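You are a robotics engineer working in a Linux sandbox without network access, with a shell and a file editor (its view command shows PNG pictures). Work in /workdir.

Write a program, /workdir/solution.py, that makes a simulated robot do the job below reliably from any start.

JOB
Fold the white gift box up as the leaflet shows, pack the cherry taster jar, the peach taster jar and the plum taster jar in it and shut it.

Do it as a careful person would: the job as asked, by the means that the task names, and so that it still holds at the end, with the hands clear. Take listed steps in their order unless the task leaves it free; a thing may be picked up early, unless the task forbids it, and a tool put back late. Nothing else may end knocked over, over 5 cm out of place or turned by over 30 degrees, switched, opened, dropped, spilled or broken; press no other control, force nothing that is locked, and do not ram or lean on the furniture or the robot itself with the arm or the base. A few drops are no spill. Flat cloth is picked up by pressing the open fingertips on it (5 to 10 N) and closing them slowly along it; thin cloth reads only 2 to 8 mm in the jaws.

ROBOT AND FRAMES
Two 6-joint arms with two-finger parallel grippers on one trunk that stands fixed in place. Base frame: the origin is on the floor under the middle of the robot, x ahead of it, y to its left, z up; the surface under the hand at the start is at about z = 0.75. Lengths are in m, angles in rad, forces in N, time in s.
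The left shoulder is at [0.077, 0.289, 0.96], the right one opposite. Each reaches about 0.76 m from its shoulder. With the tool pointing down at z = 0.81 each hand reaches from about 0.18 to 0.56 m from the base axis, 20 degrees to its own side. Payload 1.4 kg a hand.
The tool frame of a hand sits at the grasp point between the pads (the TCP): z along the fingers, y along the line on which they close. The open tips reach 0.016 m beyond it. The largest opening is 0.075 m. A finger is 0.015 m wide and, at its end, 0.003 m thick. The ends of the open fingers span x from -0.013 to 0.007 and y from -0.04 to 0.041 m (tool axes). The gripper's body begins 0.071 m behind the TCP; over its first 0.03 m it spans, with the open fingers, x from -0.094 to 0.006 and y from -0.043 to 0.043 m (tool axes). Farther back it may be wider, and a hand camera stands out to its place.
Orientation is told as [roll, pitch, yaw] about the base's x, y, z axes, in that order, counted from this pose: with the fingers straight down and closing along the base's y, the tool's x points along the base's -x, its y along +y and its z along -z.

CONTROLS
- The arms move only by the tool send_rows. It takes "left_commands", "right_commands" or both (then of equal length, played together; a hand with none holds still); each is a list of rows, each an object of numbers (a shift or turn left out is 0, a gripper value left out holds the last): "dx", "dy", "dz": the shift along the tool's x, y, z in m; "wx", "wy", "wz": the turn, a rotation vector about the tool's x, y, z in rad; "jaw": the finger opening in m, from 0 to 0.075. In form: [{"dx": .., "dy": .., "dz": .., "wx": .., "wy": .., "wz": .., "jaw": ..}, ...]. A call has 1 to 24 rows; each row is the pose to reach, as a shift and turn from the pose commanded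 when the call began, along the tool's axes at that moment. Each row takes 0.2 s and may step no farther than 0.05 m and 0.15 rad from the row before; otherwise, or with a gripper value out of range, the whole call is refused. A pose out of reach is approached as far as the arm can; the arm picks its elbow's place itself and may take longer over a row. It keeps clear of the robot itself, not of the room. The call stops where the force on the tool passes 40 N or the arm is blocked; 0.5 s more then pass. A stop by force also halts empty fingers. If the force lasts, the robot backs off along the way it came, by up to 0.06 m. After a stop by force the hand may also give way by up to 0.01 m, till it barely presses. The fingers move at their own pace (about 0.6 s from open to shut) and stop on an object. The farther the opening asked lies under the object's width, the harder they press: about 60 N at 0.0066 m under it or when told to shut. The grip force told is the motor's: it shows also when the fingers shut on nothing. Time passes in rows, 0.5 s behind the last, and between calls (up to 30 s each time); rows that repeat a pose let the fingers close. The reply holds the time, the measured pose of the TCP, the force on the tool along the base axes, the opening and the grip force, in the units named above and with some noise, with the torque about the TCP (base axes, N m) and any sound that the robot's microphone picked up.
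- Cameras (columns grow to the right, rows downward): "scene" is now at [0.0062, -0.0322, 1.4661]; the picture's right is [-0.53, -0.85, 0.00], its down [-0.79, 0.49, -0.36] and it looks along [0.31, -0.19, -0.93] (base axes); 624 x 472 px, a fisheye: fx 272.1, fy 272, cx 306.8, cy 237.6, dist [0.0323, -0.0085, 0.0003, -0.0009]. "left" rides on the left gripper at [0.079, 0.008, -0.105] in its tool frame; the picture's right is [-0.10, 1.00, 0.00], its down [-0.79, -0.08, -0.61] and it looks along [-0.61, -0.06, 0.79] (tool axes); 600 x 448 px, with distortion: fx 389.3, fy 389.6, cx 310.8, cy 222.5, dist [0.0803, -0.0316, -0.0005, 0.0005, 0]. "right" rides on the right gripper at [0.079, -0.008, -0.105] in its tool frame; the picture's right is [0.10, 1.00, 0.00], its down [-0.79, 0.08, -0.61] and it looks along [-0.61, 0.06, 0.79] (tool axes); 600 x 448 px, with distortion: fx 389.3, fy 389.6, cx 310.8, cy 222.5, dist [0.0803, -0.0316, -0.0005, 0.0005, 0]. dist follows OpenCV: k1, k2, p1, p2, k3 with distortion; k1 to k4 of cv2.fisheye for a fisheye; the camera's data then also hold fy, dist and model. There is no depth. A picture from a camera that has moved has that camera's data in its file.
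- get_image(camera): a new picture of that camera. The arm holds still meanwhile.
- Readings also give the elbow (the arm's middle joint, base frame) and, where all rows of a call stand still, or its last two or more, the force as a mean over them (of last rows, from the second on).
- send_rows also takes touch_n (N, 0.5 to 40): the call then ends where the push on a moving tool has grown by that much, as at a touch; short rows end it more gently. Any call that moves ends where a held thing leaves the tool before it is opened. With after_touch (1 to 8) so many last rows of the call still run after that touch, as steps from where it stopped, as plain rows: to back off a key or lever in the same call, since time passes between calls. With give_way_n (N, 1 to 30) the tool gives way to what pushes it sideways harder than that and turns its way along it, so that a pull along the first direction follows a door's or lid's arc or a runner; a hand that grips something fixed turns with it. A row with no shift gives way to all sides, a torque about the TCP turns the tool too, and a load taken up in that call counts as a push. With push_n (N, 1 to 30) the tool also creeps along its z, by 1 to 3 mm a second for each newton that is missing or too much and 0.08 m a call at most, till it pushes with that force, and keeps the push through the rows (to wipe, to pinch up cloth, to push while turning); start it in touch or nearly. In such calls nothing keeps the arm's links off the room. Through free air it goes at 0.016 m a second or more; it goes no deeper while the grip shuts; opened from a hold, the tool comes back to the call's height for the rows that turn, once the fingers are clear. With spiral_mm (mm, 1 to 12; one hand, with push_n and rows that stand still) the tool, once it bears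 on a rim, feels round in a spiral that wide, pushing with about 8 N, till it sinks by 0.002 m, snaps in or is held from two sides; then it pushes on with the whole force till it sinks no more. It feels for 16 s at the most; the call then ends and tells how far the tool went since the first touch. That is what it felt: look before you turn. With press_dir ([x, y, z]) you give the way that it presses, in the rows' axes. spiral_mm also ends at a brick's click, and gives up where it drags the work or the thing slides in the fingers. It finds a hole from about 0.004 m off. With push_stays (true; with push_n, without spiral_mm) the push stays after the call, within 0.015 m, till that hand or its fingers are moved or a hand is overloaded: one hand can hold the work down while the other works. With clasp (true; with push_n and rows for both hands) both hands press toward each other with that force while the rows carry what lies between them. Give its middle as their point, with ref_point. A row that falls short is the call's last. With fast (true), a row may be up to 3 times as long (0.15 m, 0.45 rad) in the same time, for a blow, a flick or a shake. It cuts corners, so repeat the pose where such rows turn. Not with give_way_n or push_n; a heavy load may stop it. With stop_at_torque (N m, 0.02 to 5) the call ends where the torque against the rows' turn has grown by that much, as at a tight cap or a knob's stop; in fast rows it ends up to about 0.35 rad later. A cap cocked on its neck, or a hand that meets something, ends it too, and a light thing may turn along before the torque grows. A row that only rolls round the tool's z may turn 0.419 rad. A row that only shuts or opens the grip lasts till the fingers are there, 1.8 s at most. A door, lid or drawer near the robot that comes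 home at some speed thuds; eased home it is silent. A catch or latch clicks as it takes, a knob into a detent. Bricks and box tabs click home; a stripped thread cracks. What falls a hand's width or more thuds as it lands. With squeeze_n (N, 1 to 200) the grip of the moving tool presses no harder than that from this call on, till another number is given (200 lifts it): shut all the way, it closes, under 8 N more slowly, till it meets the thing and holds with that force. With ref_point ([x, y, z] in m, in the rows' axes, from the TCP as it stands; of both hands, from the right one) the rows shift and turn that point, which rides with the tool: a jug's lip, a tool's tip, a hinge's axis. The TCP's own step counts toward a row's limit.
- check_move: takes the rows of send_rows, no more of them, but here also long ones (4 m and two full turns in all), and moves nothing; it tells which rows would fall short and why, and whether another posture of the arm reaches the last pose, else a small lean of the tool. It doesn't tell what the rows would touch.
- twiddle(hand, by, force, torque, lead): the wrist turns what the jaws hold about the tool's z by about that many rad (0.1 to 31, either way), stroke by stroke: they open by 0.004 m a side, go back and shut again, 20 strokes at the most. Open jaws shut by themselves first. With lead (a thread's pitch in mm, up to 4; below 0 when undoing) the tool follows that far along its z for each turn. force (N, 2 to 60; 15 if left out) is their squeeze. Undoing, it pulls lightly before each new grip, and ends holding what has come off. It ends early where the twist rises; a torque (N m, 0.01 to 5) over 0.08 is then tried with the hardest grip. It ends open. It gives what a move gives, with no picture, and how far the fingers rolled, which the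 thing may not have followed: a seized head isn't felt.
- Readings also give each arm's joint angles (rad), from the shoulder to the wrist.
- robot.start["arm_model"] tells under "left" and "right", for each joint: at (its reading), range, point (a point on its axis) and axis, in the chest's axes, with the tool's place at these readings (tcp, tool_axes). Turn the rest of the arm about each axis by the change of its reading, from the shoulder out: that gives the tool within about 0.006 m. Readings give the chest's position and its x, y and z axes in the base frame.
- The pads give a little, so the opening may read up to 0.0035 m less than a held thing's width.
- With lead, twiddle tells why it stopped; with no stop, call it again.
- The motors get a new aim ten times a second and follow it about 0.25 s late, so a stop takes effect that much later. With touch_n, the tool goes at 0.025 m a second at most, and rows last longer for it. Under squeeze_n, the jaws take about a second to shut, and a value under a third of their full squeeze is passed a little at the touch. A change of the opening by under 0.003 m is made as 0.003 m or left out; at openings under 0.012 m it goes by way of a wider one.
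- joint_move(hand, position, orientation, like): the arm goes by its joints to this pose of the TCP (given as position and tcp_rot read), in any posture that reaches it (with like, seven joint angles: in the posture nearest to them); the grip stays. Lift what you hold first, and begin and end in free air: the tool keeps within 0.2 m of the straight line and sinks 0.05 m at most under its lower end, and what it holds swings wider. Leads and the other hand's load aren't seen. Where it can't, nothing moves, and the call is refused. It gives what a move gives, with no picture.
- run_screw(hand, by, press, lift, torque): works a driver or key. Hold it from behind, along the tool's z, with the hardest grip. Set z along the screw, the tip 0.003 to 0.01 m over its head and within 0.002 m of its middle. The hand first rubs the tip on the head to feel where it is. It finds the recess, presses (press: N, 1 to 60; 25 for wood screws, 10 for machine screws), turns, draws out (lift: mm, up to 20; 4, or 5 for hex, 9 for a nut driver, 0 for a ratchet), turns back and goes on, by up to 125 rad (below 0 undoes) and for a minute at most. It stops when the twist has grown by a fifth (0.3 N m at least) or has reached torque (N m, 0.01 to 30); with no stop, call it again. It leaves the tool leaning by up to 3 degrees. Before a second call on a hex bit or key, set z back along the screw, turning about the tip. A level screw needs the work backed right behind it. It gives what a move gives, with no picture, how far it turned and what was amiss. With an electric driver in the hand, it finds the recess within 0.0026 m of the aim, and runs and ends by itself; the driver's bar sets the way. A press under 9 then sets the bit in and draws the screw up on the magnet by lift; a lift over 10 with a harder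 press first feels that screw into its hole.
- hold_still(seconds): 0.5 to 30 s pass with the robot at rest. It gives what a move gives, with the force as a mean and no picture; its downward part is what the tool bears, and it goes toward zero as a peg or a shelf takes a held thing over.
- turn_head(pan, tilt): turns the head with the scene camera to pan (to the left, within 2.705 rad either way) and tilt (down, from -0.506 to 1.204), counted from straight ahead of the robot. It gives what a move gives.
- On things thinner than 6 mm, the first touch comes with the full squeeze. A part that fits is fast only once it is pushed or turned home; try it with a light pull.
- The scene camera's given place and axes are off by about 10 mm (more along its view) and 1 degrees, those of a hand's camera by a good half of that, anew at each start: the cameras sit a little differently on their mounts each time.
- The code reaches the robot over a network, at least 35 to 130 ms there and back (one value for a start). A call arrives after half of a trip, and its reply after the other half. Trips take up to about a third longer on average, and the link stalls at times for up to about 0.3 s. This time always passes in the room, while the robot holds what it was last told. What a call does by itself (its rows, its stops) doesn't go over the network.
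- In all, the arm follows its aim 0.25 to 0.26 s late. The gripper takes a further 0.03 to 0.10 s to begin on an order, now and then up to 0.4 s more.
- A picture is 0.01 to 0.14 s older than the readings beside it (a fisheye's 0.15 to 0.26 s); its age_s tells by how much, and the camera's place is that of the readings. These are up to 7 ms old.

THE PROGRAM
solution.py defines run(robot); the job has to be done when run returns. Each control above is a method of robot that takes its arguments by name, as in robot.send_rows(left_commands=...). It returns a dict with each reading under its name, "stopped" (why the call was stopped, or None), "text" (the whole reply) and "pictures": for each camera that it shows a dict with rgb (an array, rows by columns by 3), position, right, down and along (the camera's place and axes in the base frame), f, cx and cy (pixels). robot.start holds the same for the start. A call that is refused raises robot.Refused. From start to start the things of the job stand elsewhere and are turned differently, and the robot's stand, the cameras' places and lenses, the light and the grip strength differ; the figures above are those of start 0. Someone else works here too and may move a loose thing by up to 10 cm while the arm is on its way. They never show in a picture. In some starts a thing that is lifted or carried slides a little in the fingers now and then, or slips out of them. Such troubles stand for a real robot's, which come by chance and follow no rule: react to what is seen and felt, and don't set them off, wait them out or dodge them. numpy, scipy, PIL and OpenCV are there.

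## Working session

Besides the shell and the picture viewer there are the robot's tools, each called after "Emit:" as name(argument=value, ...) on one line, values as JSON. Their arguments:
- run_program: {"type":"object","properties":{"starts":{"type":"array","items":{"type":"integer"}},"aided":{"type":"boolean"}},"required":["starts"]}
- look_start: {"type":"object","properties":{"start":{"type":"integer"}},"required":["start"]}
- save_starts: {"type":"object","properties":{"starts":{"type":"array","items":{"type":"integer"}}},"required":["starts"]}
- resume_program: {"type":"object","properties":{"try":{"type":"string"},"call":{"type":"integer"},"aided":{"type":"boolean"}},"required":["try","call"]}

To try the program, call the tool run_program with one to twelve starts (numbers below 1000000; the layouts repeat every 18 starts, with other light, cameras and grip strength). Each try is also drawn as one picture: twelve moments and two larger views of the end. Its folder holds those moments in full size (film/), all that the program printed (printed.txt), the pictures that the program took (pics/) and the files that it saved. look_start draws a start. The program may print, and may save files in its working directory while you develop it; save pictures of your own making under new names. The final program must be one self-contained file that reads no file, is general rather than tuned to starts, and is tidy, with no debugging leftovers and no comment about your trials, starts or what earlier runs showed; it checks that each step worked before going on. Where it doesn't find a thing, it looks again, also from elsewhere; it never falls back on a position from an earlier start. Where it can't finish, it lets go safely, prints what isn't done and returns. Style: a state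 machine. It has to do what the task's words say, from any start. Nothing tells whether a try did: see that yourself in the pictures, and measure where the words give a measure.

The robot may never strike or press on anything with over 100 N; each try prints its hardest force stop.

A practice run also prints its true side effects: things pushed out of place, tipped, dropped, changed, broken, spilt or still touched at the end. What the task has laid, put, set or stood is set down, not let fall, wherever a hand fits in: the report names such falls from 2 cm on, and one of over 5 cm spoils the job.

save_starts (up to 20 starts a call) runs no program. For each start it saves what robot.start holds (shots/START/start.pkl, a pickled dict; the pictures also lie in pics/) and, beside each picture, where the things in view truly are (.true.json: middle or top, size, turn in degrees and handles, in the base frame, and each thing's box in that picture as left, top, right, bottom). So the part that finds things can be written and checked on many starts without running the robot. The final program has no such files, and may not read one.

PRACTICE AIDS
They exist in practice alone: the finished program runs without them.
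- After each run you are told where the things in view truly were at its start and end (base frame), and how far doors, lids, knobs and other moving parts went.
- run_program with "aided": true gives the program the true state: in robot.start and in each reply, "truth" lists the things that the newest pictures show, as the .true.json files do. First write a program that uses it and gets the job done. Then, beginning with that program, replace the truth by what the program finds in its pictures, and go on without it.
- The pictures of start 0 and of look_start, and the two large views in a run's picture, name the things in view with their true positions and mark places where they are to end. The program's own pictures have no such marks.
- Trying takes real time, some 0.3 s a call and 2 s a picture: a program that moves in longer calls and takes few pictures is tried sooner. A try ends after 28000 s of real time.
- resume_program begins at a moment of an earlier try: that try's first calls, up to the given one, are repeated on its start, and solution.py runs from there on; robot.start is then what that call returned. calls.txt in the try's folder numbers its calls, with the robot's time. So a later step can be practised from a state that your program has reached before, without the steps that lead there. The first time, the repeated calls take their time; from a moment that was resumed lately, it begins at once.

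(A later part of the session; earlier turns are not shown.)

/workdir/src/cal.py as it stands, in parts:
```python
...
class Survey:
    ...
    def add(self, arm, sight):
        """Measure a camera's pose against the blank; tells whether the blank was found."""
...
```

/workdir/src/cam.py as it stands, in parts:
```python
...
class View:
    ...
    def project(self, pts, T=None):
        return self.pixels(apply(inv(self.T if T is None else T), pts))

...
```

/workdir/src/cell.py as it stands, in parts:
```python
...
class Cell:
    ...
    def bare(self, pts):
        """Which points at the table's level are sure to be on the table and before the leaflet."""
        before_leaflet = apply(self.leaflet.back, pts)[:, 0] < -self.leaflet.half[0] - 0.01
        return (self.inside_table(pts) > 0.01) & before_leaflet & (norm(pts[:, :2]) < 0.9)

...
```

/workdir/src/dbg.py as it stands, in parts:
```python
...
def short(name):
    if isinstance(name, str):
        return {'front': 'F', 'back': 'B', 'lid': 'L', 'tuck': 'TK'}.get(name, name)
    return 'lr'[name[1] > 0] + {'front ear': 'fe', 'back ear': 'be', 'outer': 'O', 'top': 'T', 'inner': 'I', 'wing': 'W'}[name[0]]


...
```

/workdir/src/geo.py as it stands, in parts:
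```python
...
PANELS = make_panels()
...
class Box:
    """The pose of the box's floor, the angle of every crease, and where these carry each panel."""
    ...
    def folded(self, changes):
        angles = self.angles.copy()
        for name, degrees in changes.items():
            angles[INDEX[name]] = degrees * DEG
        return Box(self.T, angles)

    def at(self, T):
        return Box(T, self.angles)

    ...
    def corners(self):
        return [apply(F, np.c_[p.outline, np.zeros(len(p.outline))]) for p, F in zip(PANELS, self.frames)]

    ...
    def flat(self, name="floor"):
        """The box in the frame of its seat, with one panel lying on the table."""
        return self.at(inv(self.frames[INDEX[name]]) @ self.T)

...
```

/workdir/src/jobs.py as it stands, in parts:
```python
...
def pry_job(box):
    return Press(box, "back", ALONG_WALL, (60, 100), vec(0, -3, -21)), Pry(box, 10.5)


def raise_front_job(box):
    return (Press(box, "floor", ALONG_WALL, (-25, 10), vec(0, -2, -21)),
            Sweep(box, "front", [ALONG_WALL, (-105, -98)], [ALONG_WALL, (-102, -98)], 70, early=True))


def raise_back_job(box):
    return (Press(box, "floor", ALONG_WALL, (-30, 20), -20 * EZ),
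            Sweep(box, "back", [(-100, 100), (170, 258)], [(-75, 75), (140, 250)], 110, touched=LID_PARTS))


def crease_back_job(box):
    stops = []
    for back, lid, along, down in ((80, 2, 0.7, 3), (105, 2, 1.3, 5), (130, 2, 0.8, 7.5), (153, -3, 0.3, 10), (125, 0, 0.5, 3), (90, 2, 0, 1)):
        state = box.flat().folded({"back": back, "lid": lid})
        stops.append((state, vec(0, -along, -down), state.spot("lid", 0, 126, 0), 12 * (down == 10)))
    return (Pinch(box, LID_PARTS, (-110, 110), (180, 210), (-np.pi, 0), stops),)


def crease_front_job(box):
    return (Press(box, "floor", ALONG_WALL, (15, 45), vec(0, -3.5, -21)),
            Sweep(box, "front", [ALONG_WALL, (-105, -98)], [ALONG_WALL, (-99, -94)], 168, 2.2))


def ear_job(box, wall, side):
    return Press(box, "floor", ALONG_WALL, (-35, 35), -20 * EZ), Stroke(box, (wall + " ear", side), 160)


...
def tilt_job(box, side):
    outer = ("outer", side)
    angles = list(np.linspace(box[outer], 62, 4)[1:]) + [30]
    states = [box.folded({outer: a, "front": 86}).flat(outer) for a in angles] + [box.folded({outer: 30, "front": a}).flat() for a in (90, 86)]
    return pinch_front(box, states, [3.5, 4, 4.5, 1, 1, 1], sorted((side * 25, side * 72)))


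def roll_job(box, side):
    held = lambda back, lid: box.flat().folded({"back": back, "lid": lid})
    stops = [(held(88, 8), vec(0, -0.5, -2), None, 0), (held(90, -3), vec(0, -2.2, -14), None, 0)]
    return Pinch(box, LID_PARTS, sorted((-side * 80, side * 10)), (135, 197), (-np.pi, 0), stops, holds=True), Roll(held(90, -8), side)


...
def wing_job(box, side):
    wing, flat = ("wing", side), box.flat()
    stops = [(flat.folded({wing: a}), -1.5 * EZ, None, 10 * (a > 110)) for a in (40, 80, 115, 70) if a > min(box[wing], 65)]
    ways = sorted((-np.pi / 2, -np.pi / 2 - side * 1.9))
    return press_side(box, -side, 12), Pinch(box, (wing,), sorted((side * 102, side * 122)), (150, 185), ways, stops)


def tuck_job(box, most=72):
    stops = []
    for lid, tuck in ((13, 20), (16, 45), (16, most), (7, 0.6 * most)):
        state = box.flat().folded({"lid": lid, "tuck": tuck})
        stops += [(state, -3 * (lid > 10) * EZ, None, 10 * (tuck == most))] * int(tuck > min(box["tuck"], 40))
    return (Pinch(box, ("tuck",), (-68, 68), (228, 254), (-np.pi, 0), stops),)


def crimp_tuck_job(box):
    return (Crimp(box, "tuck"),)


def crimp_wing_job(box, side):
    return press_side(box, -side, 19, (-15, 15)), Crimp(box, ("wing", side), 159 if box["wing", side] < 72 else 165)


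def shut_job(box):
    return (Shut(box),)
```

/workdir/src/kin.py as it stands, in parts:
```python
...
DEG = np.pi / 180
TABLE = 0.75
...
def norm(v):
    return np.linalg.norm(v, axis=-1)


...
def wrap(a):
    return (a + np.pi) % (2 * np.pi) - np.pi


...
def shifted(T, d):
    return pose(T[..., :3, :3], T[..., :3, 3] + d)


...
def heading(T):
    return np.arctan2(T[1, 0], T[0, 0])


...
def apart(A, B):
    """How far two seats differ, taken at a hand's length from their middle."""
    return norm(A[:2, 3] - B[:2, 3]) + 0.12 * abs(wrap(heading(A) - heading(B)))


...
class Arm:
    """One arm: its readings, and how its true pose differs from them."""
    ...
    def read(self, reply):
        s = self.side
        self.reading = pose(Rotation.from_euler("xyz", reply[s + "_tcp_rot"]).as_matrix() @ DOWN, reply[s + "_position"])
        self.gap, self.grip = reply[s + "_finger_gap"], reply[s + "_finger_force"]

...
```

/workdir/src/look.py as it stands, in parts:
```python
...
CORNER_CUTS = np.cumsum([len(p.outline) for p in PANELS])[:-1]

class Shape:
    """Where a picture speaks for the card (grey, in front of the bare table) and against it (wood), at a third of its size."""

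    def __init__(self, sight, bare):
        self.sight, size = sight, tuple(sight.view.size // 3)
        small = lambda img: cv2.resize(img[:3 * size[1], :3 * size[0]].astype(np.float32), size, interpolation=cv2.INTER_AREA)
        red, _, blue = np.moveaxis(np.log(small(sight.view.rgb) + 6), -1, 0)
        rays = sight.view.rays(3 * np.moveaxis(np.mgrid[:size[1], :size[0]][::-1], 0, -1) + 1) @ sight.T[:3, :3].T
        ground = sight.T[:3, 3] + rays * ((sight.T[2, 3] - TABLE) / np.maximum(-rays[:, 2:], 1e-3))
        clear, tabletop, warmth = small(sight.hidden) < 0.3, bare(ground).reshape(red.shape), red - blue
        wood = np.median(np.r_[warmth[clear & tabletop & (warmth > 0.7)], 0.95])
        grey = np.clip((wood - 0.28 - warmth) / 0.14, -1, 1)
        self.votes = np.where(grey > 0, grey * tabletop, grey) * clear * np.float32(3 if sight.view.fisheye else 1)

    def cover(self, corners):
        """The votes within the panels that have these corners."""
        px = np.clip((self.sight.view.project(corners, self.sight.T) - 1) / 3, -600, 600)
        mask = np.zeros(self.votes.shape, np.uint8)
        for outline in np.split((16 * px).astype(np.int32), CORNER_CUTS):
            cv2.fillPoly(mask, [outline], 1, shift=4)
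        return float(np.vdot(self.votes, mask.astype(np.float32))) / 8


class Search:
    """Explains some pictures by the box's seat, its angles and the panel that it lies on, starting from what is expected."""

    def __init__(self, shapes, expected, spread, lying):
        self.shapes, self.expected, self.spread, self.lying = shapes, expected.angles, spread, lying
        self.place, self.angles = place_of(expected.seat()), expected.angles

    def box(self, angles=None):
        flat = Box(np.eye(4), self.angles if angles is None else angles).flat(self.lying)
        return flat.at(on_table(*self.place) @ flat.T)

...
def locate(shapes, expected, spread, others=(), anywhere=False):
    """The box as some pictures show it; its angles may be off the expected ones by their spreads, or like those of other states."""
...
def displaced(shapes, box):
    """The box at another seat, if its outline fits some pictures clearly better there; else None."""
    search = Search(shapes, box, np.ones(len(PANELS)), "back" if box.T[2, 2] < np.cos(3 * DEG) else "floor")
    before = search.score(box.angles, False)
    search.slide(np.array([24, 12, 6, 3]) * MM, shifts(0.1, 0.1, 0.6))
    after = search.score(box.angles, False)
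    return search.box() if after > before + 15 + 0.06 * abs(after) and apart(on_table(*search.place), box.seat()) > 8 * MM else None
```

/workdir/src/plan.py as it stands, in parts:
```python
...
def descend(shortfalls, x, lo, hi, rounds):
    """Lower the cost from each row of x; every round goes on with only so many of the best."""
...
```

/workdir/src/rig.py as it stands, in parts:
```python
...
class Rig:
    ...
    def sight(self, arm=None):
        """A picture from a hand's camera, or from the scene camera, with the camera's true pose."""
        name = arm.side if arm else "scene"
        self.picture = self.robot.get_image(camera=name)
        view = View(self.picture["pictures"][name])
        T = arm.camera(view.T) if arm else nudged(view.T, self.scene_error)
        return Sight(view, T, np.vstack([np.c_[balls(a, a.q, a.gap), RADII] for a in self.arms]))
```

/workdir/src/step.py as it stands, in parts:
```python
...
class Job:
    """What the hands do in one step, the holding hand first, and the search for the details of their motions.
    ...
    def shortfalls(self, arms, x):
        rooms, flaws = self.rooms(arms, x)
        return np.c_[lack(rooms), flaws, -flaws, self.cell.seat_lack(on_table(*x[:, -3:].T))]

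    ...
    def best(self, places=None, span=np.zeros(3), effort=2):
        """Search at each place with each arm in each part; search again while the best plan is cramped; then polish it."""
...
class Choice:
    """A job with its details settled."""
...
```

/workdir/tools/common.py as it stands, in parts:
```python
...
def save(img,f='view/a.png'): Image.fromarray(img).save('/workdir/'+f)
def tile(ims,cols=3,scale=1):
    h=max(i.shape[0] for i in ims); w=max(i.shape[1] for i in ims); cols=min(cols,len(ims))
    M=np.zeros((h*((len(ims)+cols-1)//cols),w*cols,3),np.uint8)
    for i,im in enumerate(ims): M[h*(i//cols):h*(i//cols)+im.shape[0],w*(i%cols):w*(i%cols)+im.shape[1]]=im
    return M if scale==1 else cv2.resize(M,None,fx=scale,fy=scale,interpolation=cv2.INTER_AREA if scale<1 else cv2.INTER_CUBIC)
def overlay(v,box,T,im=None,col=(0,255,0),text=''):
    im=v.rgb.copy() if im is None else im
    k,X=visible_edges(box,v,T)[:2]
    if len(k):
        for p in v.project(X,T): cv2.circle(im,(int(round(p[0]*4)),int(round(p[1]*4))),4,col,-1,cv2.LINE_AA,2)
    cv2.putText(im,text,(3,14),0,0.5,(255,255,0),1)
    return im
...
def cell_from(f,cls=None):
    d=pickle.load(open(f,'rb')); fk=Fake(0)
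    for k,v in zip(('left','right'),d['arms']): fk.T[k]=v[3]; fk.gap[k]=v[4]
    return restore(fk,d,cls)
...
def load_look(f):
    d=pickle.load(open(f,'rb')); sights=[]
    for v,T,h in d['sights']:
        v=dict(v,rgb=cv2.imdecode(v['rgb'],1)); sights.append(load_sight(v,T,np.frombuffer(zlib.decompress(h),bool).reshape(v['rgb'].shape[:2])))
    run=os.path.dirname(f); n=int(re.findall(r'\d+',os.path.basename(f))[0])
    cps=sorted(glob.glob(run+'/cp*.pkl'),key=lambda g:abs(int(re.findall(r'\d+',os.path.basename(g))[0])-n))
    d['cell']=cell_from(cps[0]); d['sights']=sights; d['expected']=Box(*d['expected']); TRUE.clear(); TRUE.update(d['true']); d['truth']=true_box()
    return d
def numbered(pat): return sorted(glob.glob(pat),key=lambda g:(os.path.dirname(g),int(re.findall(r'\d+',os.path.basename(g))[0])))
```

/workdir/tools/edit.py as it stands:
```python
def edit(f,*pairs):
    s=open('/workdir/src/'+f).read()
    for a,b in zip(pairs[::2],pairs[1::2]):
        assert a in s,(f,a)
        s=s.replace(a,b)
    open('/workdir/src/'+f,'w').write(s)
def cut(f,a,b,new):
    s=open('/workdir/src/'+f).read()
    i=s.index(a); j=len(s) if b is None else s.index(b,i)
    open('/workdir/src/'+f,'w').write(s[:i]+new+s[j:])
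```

```bash
cd /workdir && for s in 1 2 11; do grep -A12 "do Press+Stroke" runs/073_start$s/printed.txt | grep -e "do Press+Stroke" -e " look" | sed -E 's/ look.*( rfe=[-0-9]+).*( rbe=[-0-9]+).*( lfe=[-0-9]+).*( lbe=[-0-9]+).*/\1\2\3\4/' | awk '/ do /{printf "\n%s",$0;n=0;next} n++==0{printf " => %s",$0}' | cut -c1-150; done; echo; grep -h "do Press+Pinch" runs/073_start*/printed.txt;  grep -h "do Drag" runs/073_start*/printed.txt | awk '{print $1,$4,$5,$12,$13,$20,$21,$22}' | tr '\n' ';'
```

```text
984 do Press+Stroke -70 -9.61 0.06 0.02 -2.71 18 -0.69 0.55 3.16 -0.87 -0.08 2.77 0.44 0.24 -1.71 => 1011 rfe=88 rbe=-7 lfe=-42 lbe=-9
1102 do Press+Stroke -77 0.96 0.11 0.10 2.84 22 -1.00 0.39 1.55 -0.75 0.35 3.00 0.46 0.25 -1.57 => 1128 rfe=84 rbe=83 lfe=-42 lbe=-9
1194 do Press+Stroke 33 -5.85 -0.37 -0.08 3.69 17 0.64 0.90 2.20 0.96 0.10 1.87 0.45 0.23 0.63 => 1225 rfe=79 rbe=83 lfe=93 lbe=-7
1671 do Press+Stroke 11 -24 0.05 0.02 2.42 19 -0.82 0.54 0.98 -0.94 0.17 1.12 0.41 0.17 -1.05 => 1695 rfe=-2 rbe=83 lfe=96 lbe=-3
1713 do Press+Stroke 6.06 -28 0.10 0.02 -4.00 16 -0.52 0.45 0.16 -0.62 -0.01 -0.20 0.41 0.17 -1.05 => 1738 rfe=72 rbe=79 lfe=74 lbe=-5
1860 do Press+Stroke 30 7.02 -0.34 -0.00 3.39 17 0.73 -0.47 -2.36 0.93 -0.11 -1.17 0.44 0.15 1.52 => 1888 rfe=91 rbe=85 lfe=94 lbe=94

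544 do Press+Stroke -34 9.89 0.33 0.07 -0.18 17 -0.33 0.56 -1.77 -0.63 -0.12 -0.27 0.34 0.07 1.93 => 575 rfe=93 rbe=-12 lfe=-41 lbe=-12
628 do Press+Stroke -14 7.01 0.25 0.14 -0.37 24 -0.66 -0.34 -0.32 -0.62 0.29 -0.30 0.35 0.05 1.32 => 655 rfe=93 rbe=84 lfe=-41 lbe=-12
662 do Press+Stroke 24 -6.98 -0.35 0.03 -3.39 24 0.19 0.40 -2.12 1.00 -0.11 0.74 0.35 0.05 1.31 => 697 rfe=92 rbe=87 lfe=92 lbe=-12
751 do Press+Stroke 4.39 3.33 -0.34 0.06 -2.60 18 0.88 -0.47 -2.04 0.90 -0.20 -1.41 0.41 0.11 1.72 => 773 rfe=93 rbe=86 lfe=91 lbe=93

714 do Press+Stroke -31 -4.80 0.35 -0.01 -0.21 21 -0.02 0.62 0.09 -0.58 -0.06 0.26 0.37 0.14 -0.94 => 754 rfe=93 rbe=-7 lfe=-43 lbe=-7
804 do Press+Stroke -10 -3.16 -0.16 0.38 2.15 24 -1.00 0.39 1.68 -0.78 0.47 0.49 0.37 0.20 -1.35 => 827 rfe=92 rbe=79 lfe=-42 lbe=-7
884 do Press+Stroke -22 -7.83 -0.20 0.17 0.98 17 0.60 0.73 -0.38 0.90 -0.09 0.79 0.40 0.21 0.81 => 913 rfe=92 rbe=79 lfe=94 lbe=-8
972 do Press+Stroke -13 1.85 -0.31 0.02 -2.54 18 0.87 -0.46 -2.05 1.00 -0.27 -1.62 0.42 0.22 1.71 => 997 rfe=90 rbe=78 lfe=93 lbe=93

2594 do Press+Pinch -158 -14 0.22 0.02 3.20 104 182 -2.58 0.71 0.45 -0.02 -1.66
2646 do Press+Pinch 158 -30 -0.20 0.22 0.05 -114 181 -0.69 -0.34 0.45 -0.03 -1.64
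1490 do Press+Pinch -158 -30 0.04 0.31 -0.10 102 183 -1.79 -0.62 0.35 0.14 1.00
1529 do Press+Pinch -158 -30 0.16 0.13 -2.51 102 180 -1.84 -0.90 0.32 0.12 1.26
1623 do Press+Pinch 158 -30 -0.26 0.29 0.31 -119 180 -0.74 -0.31 0.40 0.11 -0.90
1251 do Press+Pinch -158 -30 0.27 0.43 -3.59 116 181 -2.37 0.69 0.38 -0.04 -2.25
1328 do Press+Pinch 158 -30 -0.26 0.22 0.03 -112 180 -0.62 -0.16 0.43 -0.02 -1.59
147 0.10 -0.07 -0.11 0.09 0.37 0.20 -1.78;176 0.00 0.13 -0.00 -0.09 0.38 0.19 -1.08;211 0.02 0.23 -0.02 -0.09 0.38 0.19 -0.71;243 0.01 0.13 -0.06 -0.10 0.39 0.18 -0.19;427 -0.17 0.03 0.02 -0.04 0.40 0.17 -0.08;484 -0.13 0.04 0.11 -0.04 0.38 0.18 -0.43;540 -0.08 0.01 0.12 0.04 0.39 0.09 0.13;586 -0.14 0.02 0.07 0.04 0.40 0.08 0.27;260 0.11 -0.03 -0.18 0.01 0.39 0.19 -1.11;299 -0.08 0.04 0.11 -0.04 0.38 0.15 -0.39;370 -0.18 -0.03 0.07 0.04 0.40 0.11 0.16;417 -0.13 -0.03 0.08 0.04 0.39 0.09 0.26;133 -0.00 -0.10 -0.03 0.15 0.38 0.17 -1.13;163 -0.04 0.23 -0.04 -0.10 0.41 0.17 -0.34;259 -0.12 -0.04 0.08 0.04 0.42 0.17 -0.14;139 -0.00 -0.07 -0.06 0.16 0.40 0.14 -0.98;182 -0.10 -0.07 -0.06 0.23 0.42 0.13 -0.70;283 0.11 0.04 -0.08 -0.04 0.41 0.14 -0.22;331 -0.11 0.04 0.08 -0.04 0.42 0.05 0.38;382 -0.18 -0.02 0.04 0.04 0.40 0.07 -0.06;429 -0.13 0.02 0.11 0.04 0.40 0.07 -0.06;467 -0.14 -0.01 0.11 0.04 0.39 0.05 0.26;
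```

```bash
cd /workdir && cat > tools/joint.py <<'EOF'
# joint seats for groups of steps: joint.py group y
exec(open('/workdir/tools/common.py').read())
c=cell_from(sorted(glob.glob('/workdir/runs/073_start2/cp*.pkl'))[0]); c.tray=None; c.jars={}; c.leaflet=None
for a in c.arms: a.error=Arm.USUAL.copy()
c.inside_table=lambda pts: pts[...,0]-0.17
c.seat_lack=lambda seats,*a: np.zeros((len(seats),1))
def B(lying='floor',**k):
    names={short(p.name):p.name for p in PANELS[1:]}
    return Box(np.eye(4)).folded({names[n]:v for n,v in k.items()}).flat(lying)
W=dict(F=86,B=75,rfe=-42,lfe=-42,rbe=-9,lbe=-9); E=dict(F=86,B=69,rfe=92,lfe=92,rbe=85,lbe=88); R=dict(F=90,B=90,rfe=89,lfe=89,rbe=89,lbe=89,rO=90,rT=86,rI=94)
S=dict(R,lO=90,lT=86,lI=94); T=dict(S,rW=68,lW=68); U=dict(T,L=8,TK=68)
J=dict(pry=lambda:pry_job(B()),rf=lambda:raise_front_job(B('back',B=8)),rb=lambda:raise_back_job(B('back',B=9,F=38)),cf=lambda:crease_front_job(B(B=48,F=32)),
 cb=lambda:crease_back_job(B(B=48,F=87,rfe=-42,lfe=-42)),
 rfe=lambda:ear_job(B(**W),'front',1),rbe=lambda:ear_job(B(**dict(W,rfe=92)),'back',1),lfe=lambda:ear_job(B(**dict(E,lfe=-42,lbe=-9)),'front',-1),lbe=lambda:ear_job(B(**dict(E,lbe=-9)),'back',-1),
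 tr=lambda:tilt_job(B(**E),1),tl=lambda:tilt_job(B(**E,rO=22),-1),
 rr=lambda:roll_job(B(**E,rO=22,lO=22),1),rl=lambda:roll_job(B(**R,lO=22),-1),
 rw=lambda:wing_job(B(**S),1),lw=lambda:wing_job(B(**S,rW=68),-1),tk=lambda:tuck_job(B(**T)),ct=lambda:crimp_tuck_job(B(**T,L=8,TK=38)),
 cr=lambda:crimp_wing_job(B(**U),1),cl=lambda:crimp_wing_job(B(**dict(U,rW=86)),-1),sh=lambda:shut_job(B(**dict(U,rW=86,lW=86))))
def joint(names,place,span):
    chs=[Job(c,*J[n]()).best([place],np.array([0.02,min(0.02,span[1]),0.15]),0) for n in names]
    cuts=np.cumsum([len(ch.x)-3 for ch in chs])
    def short_(x): return np.hstack([ch.job.shortfalls(ch.arms,np.c_[p,x[:,-3:]]) for ch,p in zip(chs,np.split(x,cuts,1))])
    x=np.concatenate([ch.x[:-3] for ch in chs]+[np.mean([ch.x[-3:] for ch in chs],0)])
    lo=np.concatenate([ch.job.lo for ch in chs]+[place-span]); hi=np.concatenate([ch.job.hi for ch in chs]+[place+span])
    x,cost=descend(short_,[x],lo,hi,[1]*10)
    res=[Choice(ch.job,ch.arms,np.r_[p,x[-3:]],0) for ch,p in zip(chs,np.split(x,cuts))]
    return '%5.0f (%.2f %.2f %4d) '%(cost,*x[-3:-1],wrap(x[-1])/DEG)+' '.join('%s:%s%.1f'%(n,r.arms[0].side[0],r.room) for n,r in zip(names,res)),cost
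if __name__=='__main__' and len(sys.argv)>1:
    for spec in sys.argv[1:]:
        names,ys,yaws=spec.split(':'); print(spec,flush=True)
        for y in map(float,ys.split(',')):
            for yaw in (range(-165,180,30) if yaws=='all' else map(float,yaws.split(','))):
                t,cost=joint(names.split(','),np.array([0.41,y,yaw*DEG]),np.array([0.09,0.0,0.3]))
                if cost<150: print(t,flush=True)
EOF
(OMP_NUM_THREADS=1 nohup python3 tools/joint.py rb:0.06,0.12,0.18:all pry,rf,rb,cf:0.05,0.09,0.13:25,-130 cb:0.06,0.12,0.18:all rfe,rbe:0.1,0.16:all lfe,lbe:0.1,0.16:all tr,tl:0.1,0.16:all rr:0.06,0.12,0.18:all rl:0.0,0.06,0.12,0.18:all rw,lw,tk,ct,cr,cl,sh:0,0.05,0.1:-120,-90,-60 > /tmp/joint.txt 2>&1 &) ; sed -n 60,170p src/track.py; cat src/cal.py | head -50
```

```text
    sideways = N + (X - eye) / distance[:, None] * facing[:, None]
    sideways /= np.linalg.norm(sideways, axis=1, keepdims=True) + 1e-9
    behind = first_hit(frames, eye, X + sideways * 2.5 * MM)[1]
    strong = (abs(height) / distance > 0.15) & ((behind < 0) | (cut & (facing > 0.3)))
    return [v[strong | cut] for v in (k, X, N, np.cross(frames[k, :3, 2], N), strong)]


class Sight:
    """A picture made ready for finding the card's edges."""

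    def __init__(self, view, T, balls):
        self.view, self.T = view, T
        rgb = cv2.GaussianBlur(view.rgb.astype(np.float32), (0, 0), 0.7)
        self.pale = np.log(rgb[..., 2] + 12)
        self.hidden = np.zeros(self.pale.shape, np.float32)
        centres = apply(inv(T), balls[:, :3])
        ring = np.linspace(0, 2 * np.pi, 12, endpoint=False)
        for c, r in zip(centres, balls[:, 3] + 3 * MM):
            if c[2] > 0.3 * norm(c) and norm(c) > 1.2 * r:
                u = unit(np.cross(c, EX))
                rim = c + r * (np.outer(np.cos(ring), u) + np.outer(np.sin(ring), np.cross(unit(c), u)))
                cv2.fillConvexPoly(self.hidden, np.clip(view.pixels(rim), -2000, 2000).astype(np.int32), 1)

    def profiles(self, px, normals, offsets, strong):
        """How much each place along the normals looks like the end of a white face, or like any edge where none is expected to be strong."""
        at = (px[:, None] + normals[:, None] * offsets[:, None]).astype(np.float32)
        step = normals[:, None].astype(np.float32) * 0.8
        grab = lambda img, p: cv2.remap(img, p[..., 0], p[..., 1], cv2.INTER_LINEAR, borderMode=cv2.BORDER_REPLICATE)
        drop = grab(self.pale, at - step) - grab(self.pale, at + step)
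        drop[~strong] = abs(drop[~strong])
        peak = (drop >= np.roll(drop, 1, 1)) & (drop > np.roll(drop, -1, 1))
        peak[:, [0, -1]] = False
        return np.clip((drop - 0.05) / 0.15, 0, 1) * peak * (grab(self.hidden, at) < 0.5)


def edge_rows(box, sight, T, faint=False):
    """The edge points that a picture should show: panel, place, pixel, outward normal there, and its slope in space."""
    k, X, N, along, strong = visible_edges(box, sight.view, T)
    px = sight.view.project(X, T)
    seen = (sight.hidden[px[:, 1].astype(int), px[:, 0].astype(int)] < 0.5) & (strong | faint)
    k, X, N, along, strong, px = (v[seen] for v in (k, X, N, along, strong, px))
    D = np.moveaxis(sight.view.project(X + 1e-4 * np.eye(3)[:, None], T) - px, 0, -1) / 1e-4
    normals = unit(np.einsum("nij,nj->ni", D, along)[:, ::-1] * [1, -1])
    G = np.einsum("ni,nij->nj", normals, D)
    sign = np.sign((G * N).sum(1))[:, None]
    return k, X, px, normals * sign, G * sign, strong


def edge_matches(box, sight):
    """For each edge point that a picture should show, how well it does."""
    _, _, px, normals, _, strong = edge_rows(box, sight, sight.T, faint=True)
    offsets = np.arange(-6, 6.1)
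    return (sight.profiles(px, normals, offsets, strong) * np.exp(-0.5 * (offsets / 3) ** 2)).max(1) if len(px) else np.zeros(0)


def skew_rows(G, X):
    """Rows of the Jacobian for a small turn about the origin and a shift."""
    return np.c_[np.cross(X, G), G]


def fit(box, sights, pose_sd, angle_sd, camera_sd, reach=(24, 12, 6, 3, 2)):
    """Fit the box and the cameras' poses to the edges in some pictures, each held to its prior by a spread."""
    n = len(PANELS)
    sd = np.r_[pose_sd, angle_sd, np.concatenate(camera_sd)] + 1e-7
    x = np.zeros(len(sd))

    def state(x):
        eyes = [nudged(sight.T, c) for sight, c in zip(sights, x[6 + n:].reshape(-1, 6))]
        return Box(nudged(box.T, x[:6]), box.angles + x[6:6 + n]), eyes

    for span in reach:
        now, eyes = state(x)
        frames = now.frames
        pivots = np.array([apply(F, p.pivot) for F, p in zip(frames, PANELS)])
        axes = np.array([F[:3, :3] @ p.axis for F, p in zip(frames, PANELS)])
        offsets = np.arange(-2 * span - 1, 2 * span + 1.1, 0.25 if span < 4 else 0.5)
        rows, votes, panels = [], [], []
        for i, (sight, T) in enumerate(zip(sights, eyes)):
            k, X, px, normals, G, strong = edge_rows(now, sight, T)
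            if not len(k):
                continue
            J = np.zeros((len(k), len(x)))
            J[:, :6] = skew_rows(G, X - now.T[:3, 3])
            J[:, 6:6 + n] = (np.cross(axes[None], X[:, None] - pivots[None]) * G[:, None]).sum(2) * MOVES[k]
            J[:, 6 + n + 6 * i:12 + n + 6 * i] = -skew_rows(G, X - T[:3, 3])
            rows.append(J * sd)
            votes.append(sight.profiles(px, normals, offsets, strong))
            panels.append(k)
        if not rows:
            return None
        J, V, k = np.vstack(rows), np.vstack(votes), np.concatenate(panels)
        step = np.zeros(len(x))
        for width in span * np.array([1, 1, 0.8, 0.6, 0.5, 0.4, 0.4]):
            w = V * np.exp(-0.5 * ((offsets - (J @ step)[:, None]) / width) ** 2)
            total = w.sum(1)
            weight = total / (total + 0.15) / (1.5 ** 2 + width ** 2)
            H = (J.T * weight) @ J + np.eye(len(x))
            step = np.linalg.solve(H, J.T @ (weight * (w @ offsets) / (total + 1e-9)) - x / sd)
        x = x + step * sd
    now, eyes = state(x)
    matched = total > 0.3
    return Fit(now, eyes, np.linalg.inv(H) * np.outer(sd, sd), np.bincount(k, minlength=n), np.bincount(k[matched], minlength=n))


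class Fit:
    def __init__(self, box, cameras, cov, expected, found):
        self.box, self.cameras, self.cov, self.expected, self.found = box, cameras, cov, expected, found
        self.sd = np.sqrt(np.diag(cov))
        self.share = found.sum() / max(expected.sum(), 1)


# ---------------------------------------------------------------- calibration against the flat blank

FINGERTIPS = lambda gap: np.array([[5.7 * MM, s * (gap / 2 + 1.8 * MM), 15.1 * MM] for s in (1, -1)])


def find_fingertip(grey, guess):
    """The pixel of a dark finger's point against a brighter ground, or None."""
    u, v = guess.round().astype(int)
    crop = cv2.resize(grey[v - 32:v + 40, u - 40:u + 40], None, fx=4, fy=4, interpolation=cv2.INTER_CUBIC)
    dark = crop < (np.percentile(crop, 3) + np.percentile(crop, 70)) / 2
    label, stats = cv2.connectedComponentsWithStats(dark.astype(np.uint8))[1:3]
    k = 1 + stats[1:, cv2.CC_STAT_AREA].argmax()
    top = stats[k, cv2.CC_STAT_TOP]
    row = np.flatnonzero(label[min(top + 20, len(label) - 1)] == k)
    if top == 0 or not 30 < len(row) < 75:
        return None
    return np.array([row.mean() + 0.5, top]) / 4 - 0.5 + [u - 40, v - 32]


class Survey:
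    """Pictures of the flat blank from both hands, and the arm errors and blank's place that explain them."""

    def __init__(self, arms, box):
        self.arms, self.guess = arms, place_of(box.T)
        self.place = self.guess
        self.shots = {arm: [] for arm in arms}
        self.tips = {}

    @property
    def box(self):
        return Box(on_table(*self.place))

    def add(self, arm, sight):
        """Measure a camera's pose against the blank; tells whether the blank was found."""
        box, fixed = self.box, (np.zeros(6), np.zeros(len(PANELS)))
        wide = len(self.shots[arm]) < 3
        result = fit(box, [sight], *fixed, [np.repeat([0.06, 0.012], 3)], (40, 24, 12, 6, 3) if wide else (16, 8, 4))
        if result:
            sight.T = result.cameras[0]
            result = fit(box, [sight], *fixed, [np.repeat([0.1, 0.03], 3)], (3, 2))
        if not result or result.share < 0.65 or result.found.sum() < 45:
            return False
        weight = np.linalg.cholesky(np.linalg.inv(result.cov[-6:, -6:] + np.diag(np.repeat([0.0015, 0.0005], 3) ** 2))).T
        self.shots[arm].append((sight.view, inv(box.T) @ result.cameras[0], weight))
        return True

    def add_fingertips(self, arm):
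        views = [shot[0] for shot in self.shots[arm]]
```

```bash
cd /workdir && grep -n -i -e "click" -e "Pinch+Roll" runs/073_start*/printed.txt | cut -c6-210; tools/log.py 073 11 1300 1345 -v | cut -c1-150; cat /tmp/joint.txt
```

```text
073_start1/printed.txt:548:2056 do Pinch+Roll -80 192 -0.33 -0.38 -0.05 -0.13 0.47 0.58 0.24 0.37 0.18 -1.06
073_start1/printed.txt:557:2082    . r 95,-9,6 F 0,1,-3 g12 | F=88 B=90 L=-2 lbe=93 rfe=90 rbe=90 rO=90 rT=80 rI=100 (390 182 y-60 t0) heard: click
073_start1/printed.txt:591:2185 do Pinch+Roll 80 197 -3.00 0.04 3.53 0.02 0.55 0.60 0.51 0.38 0.00 -1.65
073_start1/printed.txt:603:2214    . l -90,1,16 F 0,2,-12 g9 | F=89 lfe=90 lbe=90 lO=90 lT=80 lI=100 rT=81 (413 6 y-95 t0) heard: click
073_start11/printed.txt:312:1171 do Pinch+Roll -80 192 -0.31 -0.63 0.14 0.04 0.57 0.58 1.00 0.39 0.20 -1.01
073_start11/printed.txt:321:1196    . r 95,-8,6 F 0,0,-3 g13 | F=86 B=87 lbe=92 rfe=89 rbe=89 rO=90 rT=80 rI=100 (388 196 y-57 t0) heard: click
073_start11/printed.txt:352:1296 do Pinch+Roll 75 177 -1.95 -0.28 -0.12 -0.06 0.55 0.58 0.53 0.36 0.14 1.01
073_start11/printed.txt:362:1324    . r -92,-3,17 F 0,0,1 g20 | F=89 lfe=90 lbe=90 lO=90 lT=80 lI=99 rbe=90 rT=82 (347 144 y58 t0) heard: click
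073_start2/printed.txt:255:937 do Pinch+Roll -80 194 -0.73 0.11 0.99 0.37 0.55 0.58 0.10 0.37 0.13 -1.28
073_start2/printed.txt:264:962    . r 94,-6,7 F 1,0,-2 g13 | F=88 B=90 L=-3 rfe=90 rbe=90 rO=90 rT=80 rI=100 (381 135 y-73 t0) heard: click
073_start2/printed.txt:295:1054 do Pinch+Roll 80 194 -2.95 0.26 3.49 0.00 0.54 0.60 0.24 0.38 -0.04 -1.77
073_start2/printed.txt:306:1083    . l -92,1,18 F 0,-1,1 g9 | F=89 lfe=90 lbe=90 lO=90 lT=82 lI=99 rT=84 (396 -36 y-102 t0) heard: click
1300    . l 72,60,112 F -1,0,-1 g2 | F=89 B=90 L=5 rfe=89 rbe=89 rO=90 rT=82 rI=97 (344 146 y59 t0)
1302    . l 74,58,110 F -1,-3,-14 g2 | F=89 B=91 rfe=89 rbe=90 rO=90 rT=82 rI=97 (346 144 y58 t0)
1310    . r -246,-4,37 F 0,2,-2 g14 | B=91 rfe=89 rbe=90 rO=90 rT=82 rI=97 (346 144 y58 t0)
1315    . r -73,-7,27 F -1,1,-2 g42 | F=89 lfe=91 lbe=92 lO=89 lT=98 lI=42 rbe=90 rT=82 (347 144 y58 t0)
1317    . r -78,-6,11 F 0,1,-6 g29 | F=88 lfe=90 lbe=92 lO=90 lT=98 lI=61 rbe=90 rT=82 (347 144 y58 t0)
1320    . r -88,-5,12 F 0,1,0 g9 | F=88 lfe=90 lbe=90 lO=90 lT=71 lI=109 rbe=90 rT=82 (347 144 y58 t0)
1321    . r -91,-4,18 F -1,1,1 g13 | F=89 lfe=90 lbe=90 lO=90 lT=75 lI=105 rbe=90 rT=82 (347 144 y58 t0)
1323    . r -91,-4,12 F -1,1,-3 g13 | F=88 lfe=90 lbe=90 lO=90 lT=80 lI=101 rbe=90 rT=82 (346 144 y58 t0)
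1324    . r -92,-3,17 F 0,0,1 g20 | F=89 lfe=90 lbe=90 lO=90 lT=80 lI=99 rbe=90 rT=82 (347 144 y58 t0) heard: click
1326    . r -89,-3,18 F 0,0,1 g10 | F=89 lfe=90 lbe=90 lO=90 lT=81 lI=99 rbe=90 rT=82 (347 143 y58 t0)
1328    . r -89,-4,14 F 0,1,-8 g10 | F=89 lfe=90 lbe=90 lO=90 lT=81 lI=99 rbe=90 rT=82 (347 143 y58 t0)
1329    . r -93,-1,16 F 0,0,2 g20 | F=89 lfe=90 lbe=90 lO=90 lT=81 lI=98 rbe=90 rT=82 (347 143 y58 t0)
1331    . r -89,-2,18 F 0,0,1 g8 | F=89 lfe=90 lbe=90 lO=90 lT=82 lI=98 rbe=90 rT=82 (347 143 y58 t0)
1333    . r -89,-4,16 F 0,1,-9 g8 | F=89 lfe=90 lbe=90 lO=90 lT=82 lI=98 rbe=90 rT=82 (347 143 y58 t0)
1334    . r -93,-2,17 F 0,0,2 g20 | F=89 lfe=90 lbe=90 lO=90 lT=82 lI=97 rbe=90 rT=82 (347 143 y58 t0)
1336    . r -89,-3,19 F 0,0,0 g10 | F=89 lfe=90 lbe=90 lO=90 lT=83 lI=97 rbe=90 rT=82 (347 143 y58 t0)
1338    . r -90,-4,12 F 0,1,-7 g10 | F=89 lfe=90 lbe=90 lO=90 lT=84 lI=96 rbe=90 rT=82 (347 143 y58 t0)
1339    . r -91,-3,12 F 0,0,1 g24 | F=89 lfe=90 lbe=90 lO=90 lT=83 lI=96 rbe=90 rT=82 (347 143 y58 t0)
1341    . r -92,-47,79 F 0,0,2 g24 | lfe=89 lO=90 lT=83 lI=96 rbe=90 rO=90 rT=82 rI=97 (347 143 y58 t0)
1342    . l 69,56,113 F 0,-1,0 g2 | lfe=89 lbe=90 lO=90 lT=83 lI=96 rbe=90 rT=82 rI=97 (348 138 y58 t1)
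1344    . l 71,56,113 F -1,-1,0 g26 | lfe=89 lbe=90 lO=90 lT=83 lI=96 rbe=90 rT=82 rI=97 (348 138 y58 t0)
1345    . l 92,57,171 F 1,0,1 g26 | F=89 lfe=89 lbe=90 lO=90 lT=83 lI=96 rT=82 (348 138 y58 t0)
1345 -- INSPECT n565
rb:0.06,0.12,0.18:all
```

```bash
cd /workdir && python3 - <<'EOF'
exec(open('/workdir/tools/edit.py').read())
cut('look.py','class Shape:','class Search:','''class Palette:
    """The hues that card and table have had in a camera's pictures."""
    SIZE = 60

    def __init__(self):
        self.counts = np.zeros((2, self.SIZE, self.SIZE), np.float32)

    def hues(self, rgb):
        red, green, blue = np.moveaxis(np.log(rgb + 6), -1, 0)
        warmth, purple = (red - blue + 0.6) / 0.04, (0.6 * red + 0.4 * blue - green + 0.25) / 0.01
        return tuple(np.clip([warmth, purple], 0, self.SIZE - 1).astype(int))

    def learn(self, hues, card, table):
        for counts, mask in zip(self.counts, (card, table)):
            np.add.at(counts, (hues[0][mask], hues[1][mask]), 1)

    def votes(self, hues):
        card, table = (cv2.GaussianBlur(counts, (0, 0), 0.8, sigmaY=1.5) / (counts.sum() + 1) for counts in self.counts)
        return ((card - table) / (card + table + 1e-4))[hues]


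class Shape:
    """Where a picture speaks for the card in front of the bare table and where against it, at a third of its size."""

    def __init__(self, sight, bare, palette):
        self.sight, self.palette, size = sight, palette, tuple(sight.view.size // 3)
        small = lambda img: cv2.resize(img[:3 * size[1], :3 * size[0]].astype(np.float32), size, interpolation=cv2.INTER_AREA)
        rays = sight.view.rays(3 * np.moveaxis(np.mgrid[:size[1], :size[0]][::-1], 0, -1) + 1) @ sight.T[:3, :3].T
        ground = sight.T[:3, 3] + rays * ((sight.T[2, 3] - TABLE) / np.maximum(-rays[:, 2:], 1e-3))
        self.hues, self.clear = palette.hues(small(sight.view.rgb)), small(sight.hidden) < 0.1
        self.tabletop, votes = bare(ground).reshape(self.clear.shape), palette.votes(self.hues)
        self.votes = votes * self.clear * self.tabletop * np.float32(3 if sight.view.fisheye else 1)

    def mask(self, corners):
        """The pixels within the panels that have these corners."""
        px = np.clip((self.sight.view.project(corners, self.sight.T) - 1) / 3, -600, 600)
        mask = np.zeros(self.votes.shape, np.uint8)
        for outline in np.split((16 * px).astype(np.int32), CORNER_CUTS):
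            cv2.fillPoly(mask, [outline], 1, shift=4)
        return mask

    def cover(self, corners):
        return float(np.vdot(self.votes, self.mask(corners).astype(np.float32))) / 8

    def teach(self, box):
        """Tell the palette what is card and what is table, now that the box is known."""
        mask = self.mask(np.vstack(box.corners()))
        card, near = cv2.erode(mask, None) > 0, cv2.dilate(mask, None, iterations=2) > 0
        self.palette.learn(self.hues, card & self.clear, ~near & self.clear & self.tabletop)


''')
EOF
cat > tools/looktest.py <<'EOF'
# replay saved looks: looktest.py RUN START [-m]
exec(open('/workdir/tools/common.py').read())
def true_seat_box(d,gauge):
    tb=d['truth']; return tb.at(shifted(tb.T,np.r_[gauge,0]))
def replay(run,st,show=None):
    pal={True:Palette(),False:Palette()}; gauge=None; bad=n=0
    files=sorted(glob.glob(f'/workdir/runs/{run}_start{st}/look*.pkl')+glob.glob(f'/workdir/runs/{run}_start{st}/moved*.pkl'),key=lambda g:int(re.findall(r'\d+',os.path.basename(g))[0]))
    for f in files:
        d=load_look(f); name=os.path.basename(f)[:-4]; tb=d['truth']
        if int(re.findall(r'\d+',name)[0])>LAST.get((run,st),1e9): break
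        mk=lambda: [Shape(s,d['cell'].bare,pal[s.view.fisheye]) for s in d['sights']]
        if gauge is None:
            if name[0]=='m' or abs(wrap(heading(d['got'][0])-heading(tb.T)))>0.03: continue
            gauge=d['got'][0][:2,3]-tb.T[:2,3]
            for sh in mk(): sh.teach(Box(*d['got']))
        shapes=mk(); t=time.time()
        err=lambda b: (norm(b.T[:2,3]-tb.T[:2,3]-gauge)*1000,abs(wrap(heading(b.T)-heading(tb.T)))/DEG)
        if name[0]=='m':
            b=displaced(shapes,d['expected']); e0=err(d['expected']); e=err(b or d['expected'])
            if e[0]>12 or e[1]>5 or (b and e0[0]<6 and e0[1]<2): print(st,name,'was %.0f/%.0f'%e0,'now %.0f/%.0f'%e,b is not None,len(shapes))
            continue
        if d['lost'] or err(d['expected'])[0]>70: 
            if 'L' not in OPT: continue
        r=locate(shapes,d['expected'],d['spread'],[Box(np.eye(4),a) for a in d['others']],d['lost']); n+=1
        hid=lambda p: isinstance(p.name,tuple) and 'ear' in p.name[0] and tb['outer',p.name[1]]>80
        off=['%s%+d'%(short(p.name),v) for p,v in zip(PANELS,(r.box.angles-tb.angles)/DEG) if abs(v)>8 and not hid(p)]
        if off or err(r.box)[0]>5 or r.share<0.62: bad+=1; print(st,name,'sh%.2f'%r.share,'%.0f/%.0f'%err(r.box),*off,'t%.0f'%(time.time()-t),flush=True)
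        if r.share>0.62:
            for sh in shapes: sh.teach(r.box)
        if show and name in show:
            ims=[]
            for sh in shapes:
                v=np.clip(sh.votes,-1,1); ims+=[cv2.resize(overlay(sh.sight.view,r.box,sh.sight.T),(520,390)),cv2.resize(np.stack([np.clip(-v,0,1)*160,np.clip(v,0,1)*255,0*v],-1).astype(np.uint8),(520,390))]
            save(tile(ims[::2]+ims[1::2],3)); return
    print('==',st,bad,'of',n)
LAST={('073',1):1210,('073',2):620,('073',3):420,('073',11):760}
OPT=os.environ.get('OPT','')
if __name__=='__main__' and len(sys.argv)>2:
    for st in sys.argv[2].split(','): replay(sys.argv[1],int(st),sys.argv[3:])
EOF
OPT=L OMP_NUM_THREADS=1 timeout 560 python3 tools/looktest.py 073 3,1 | tr '\n' ';'
```

```text
3 moved148 was 28/32 now 13/2 True 1;3 moved217 was 48/2 now 47/19 True 1;3 look222 sh0.18 73/24 F+52 L-12 t2;3 look293 sh0.15 35/135 F+11 B+49 lbe+20 t2;3 look298 sh0.55 3/0 B-11 t3;3 look303 sh0.44 10/0 B-14 lbe+15 t3;3 look308 sh0.70 3/0 lbe+20 t5;3 look313 sh0.80 3/1 lbe+10 t5;3 look321 sh0.40 20/1 B+9 L+14 rbe+19 lbe+11 t2;3 look326 sh0.75 3/0 lbe-9 t3;3 look336 sh0.66 5/1 lbe+10 t4;3 look341 sh0.17 163/58 rO+16 lbe+8 t3;3 look349 sh0.05 185/80 B-14 rbe+13 lfe+15 lbe-21 t2;3 look354 sh0.54 6/1 F+8 B-13 t3;3 look364 sh0.53 16/0 B-8 rW-10 t4;3 look369 sh0.67 4/1 lbe+8 t4;3 look382 sh0.77 2/0 lbe+8 t3;3 look392 sh0.55 2/0 lbe-8 t4;3 look397 sh0.07 202/117 F+18 B+12 TK+11 t4;3 look405 sh0.05 204/83 B-46 rbe+53 lbe-18 t2;3 look410 sh0.54 4/1 t3;3 look415 sh0.66 2/0 lbe+8 t3;== 3 20 of 40;1 look171 sh0.12 116/138 F-45 B+18 t1;1 look176 sh0.71 3/1 F-25 B+13 t4;1 moved191 was 5/38 now 21/5 True 1;1 moved238 was 15/12 now 18/4 True 1;1 look322 sh0.92 2/1 lfe+39 t3;1 look352 sh0.62 1/1 L-8 t2;1 look375 sh0.81 0/0 rbe-10 t2;1 look435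 sh0.80 0/0 rfe+92 t2;1 look440 sh0.79 2/0 rfe+93 t2;1 look449 sh0.77 1/0 rfe+88 t1;1 look454 sh0.78 1/0 rfe+88 t1;1 look463 sh0.78 1/0 rfe+88 t1;1 look468 sh0.78 1/0 rfe+83 t1;1 look477 sh0.82 1/0 rfe+88 t1;1 look482 sh0.81 1/0 rfe+83 t1;1 look499 sh0.83 2/0 rfe+88 t2;1 look512 sh0.86 1/0 rfe+78 t1;1 look532 sh0.85 1/0 rfe+73 t2;1 look545 sh0.84 1/1 rfe+68 t1;1 look559 sh0.83 1/0 rfe+68 t1;1 look574 sh0.79 1/0 rfe+78 t2;1 look587 sh0.81 1/0 rfe+68 t1;1 look601 sh0.90 1/1 rfe+73 t2;1 look616 sh0.81 2/0 rfe+68 t1;1 look631 sh0.88 2/1 rfe+73 t2;1 look646 sh0.77 2/1 rfe+87 t1;1 look661 sh0.83 2/0 rfe+73 t1;1 look676 sh0.74 3/1 rfe+52 t1;1 look691 sh0.86 1/0 rfe+68 t2;1 look708 sh0.75 2/0 rfe+114 t1;1 look744 sh0.76 1/0 TK+10 t3;1 look890 sh0.73 1/1 B-13 L+19 rT+16 t3;1 look895 sh0.69 1/1 B-15 L+23 TK-8 rT+16 lI+8 t3;1 look900 sh0.69 1/1 B-16 L+24 rT+18 t4;1 look915 sh0.72 2/1 B-14 L+20 rT+10 lT-9 lI+12 t1;1 look948 sh0.73 3/0 B-11 L+17 rW+8 rT+9 lT+8 t3;1 moved959 was 29/3 now 7/8 True 1;1 look963 sh0.74 5/1 B-9 L+13 rW+8 rT+9 t1;1 moved968 was 89/38 now 40/65 True 1;1 look972 sh0.67 3/0 L+10 rT+9 t1;1 moved977 was 30/3 now 10/9 True 1;1 look981 sh0.77 2/1 L+8 rW+10 rT+9 t1;1 look1024 sh0.77 3/0 rT+9 t1;1 look1029 sh0.82 2/0 rT+10 t0;1 look1043 sh0.65 3/0 rT+10 t0;1 look1053 sh0.79 3/1 rT+10 t0;1 look1058 sh0.79 3/1 rT+10 t0;1 look1073 sh0.66 3/1 rT+9 t0;1 moved1092 was 5/2 now 47/2 True 2;1 moved1093 was 65/8 now 65/8 False 1;1 look1098 sh0.73 4/1 rT+11 t0;1 look1113 sh0.69 3/1 rT+11 t0;1 moved1117 was 47/38 now 47/38 False 1;1 look1122 sh0.78 3/1 rT+10 t0;1 look1141 sh0.69 2/1 rT+10 t1;1 look1162 sh0.75 3/0 rW+10 rT+9 t1;1 look1180 sh0.73 2/0 rT+9 t1;== 1 49 of 88;
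```

```bash
cd /workdir && cat > /tmp/v.py <<'EOF'
exec(open('/workdir/tools/common.py').read())
def palettes(run):
    pal={True:Palette(),False:Palette()}
    for f in numbered(run+'/look*.pkl')[:14]:
        d=load_look(f); got=Box(*d['got'])
        if apart(got.T,d['truth'].T)<0.022:
            for s in d['sights']: Shape(s,d['cell'].bare,pal[s.view.fisheye]).teach(got)
    return pal
if __name__=='__main__':
  ims=[]
  for f in sys.argv[1:]:
    d=load_look(f); pal=palettes(os.path.dirname(f))
    for s in d['sights']:
        sh=Shape(s,d['cell'].bare,pal[s.view.fisheye]); v=np.clip(sh.votes,-1,1)
        im=np.stack([np.clip(-v,0,1)*160,np.clip(v,0,1)*255,0*v],-1).astype(np.uint8)
        ims+=[cv2.resize(overlay(s.view,Box(*d['got']) if d.get('got') else d['expected'],s.T),(400,300)),cv2.resize(im,(400,300))]
  save(tile(ims,4))
EOF
python3 /tmp/v.py runs/073_start3/moved217.pkl runs/073_start1/look435.pkl runs/073_start1/moved1092.pkl; cat /tmp/joint.txt
```

```text
rb:0.06,0.12,0.18:all
pry,rf,rb,cf:0.05,0.09,0.13:25,-130
cb:0.06,0.12,0.18:all
rfe,rbe:0.1,0.16:all
lfe,lbe:0.1,0.16:all
```

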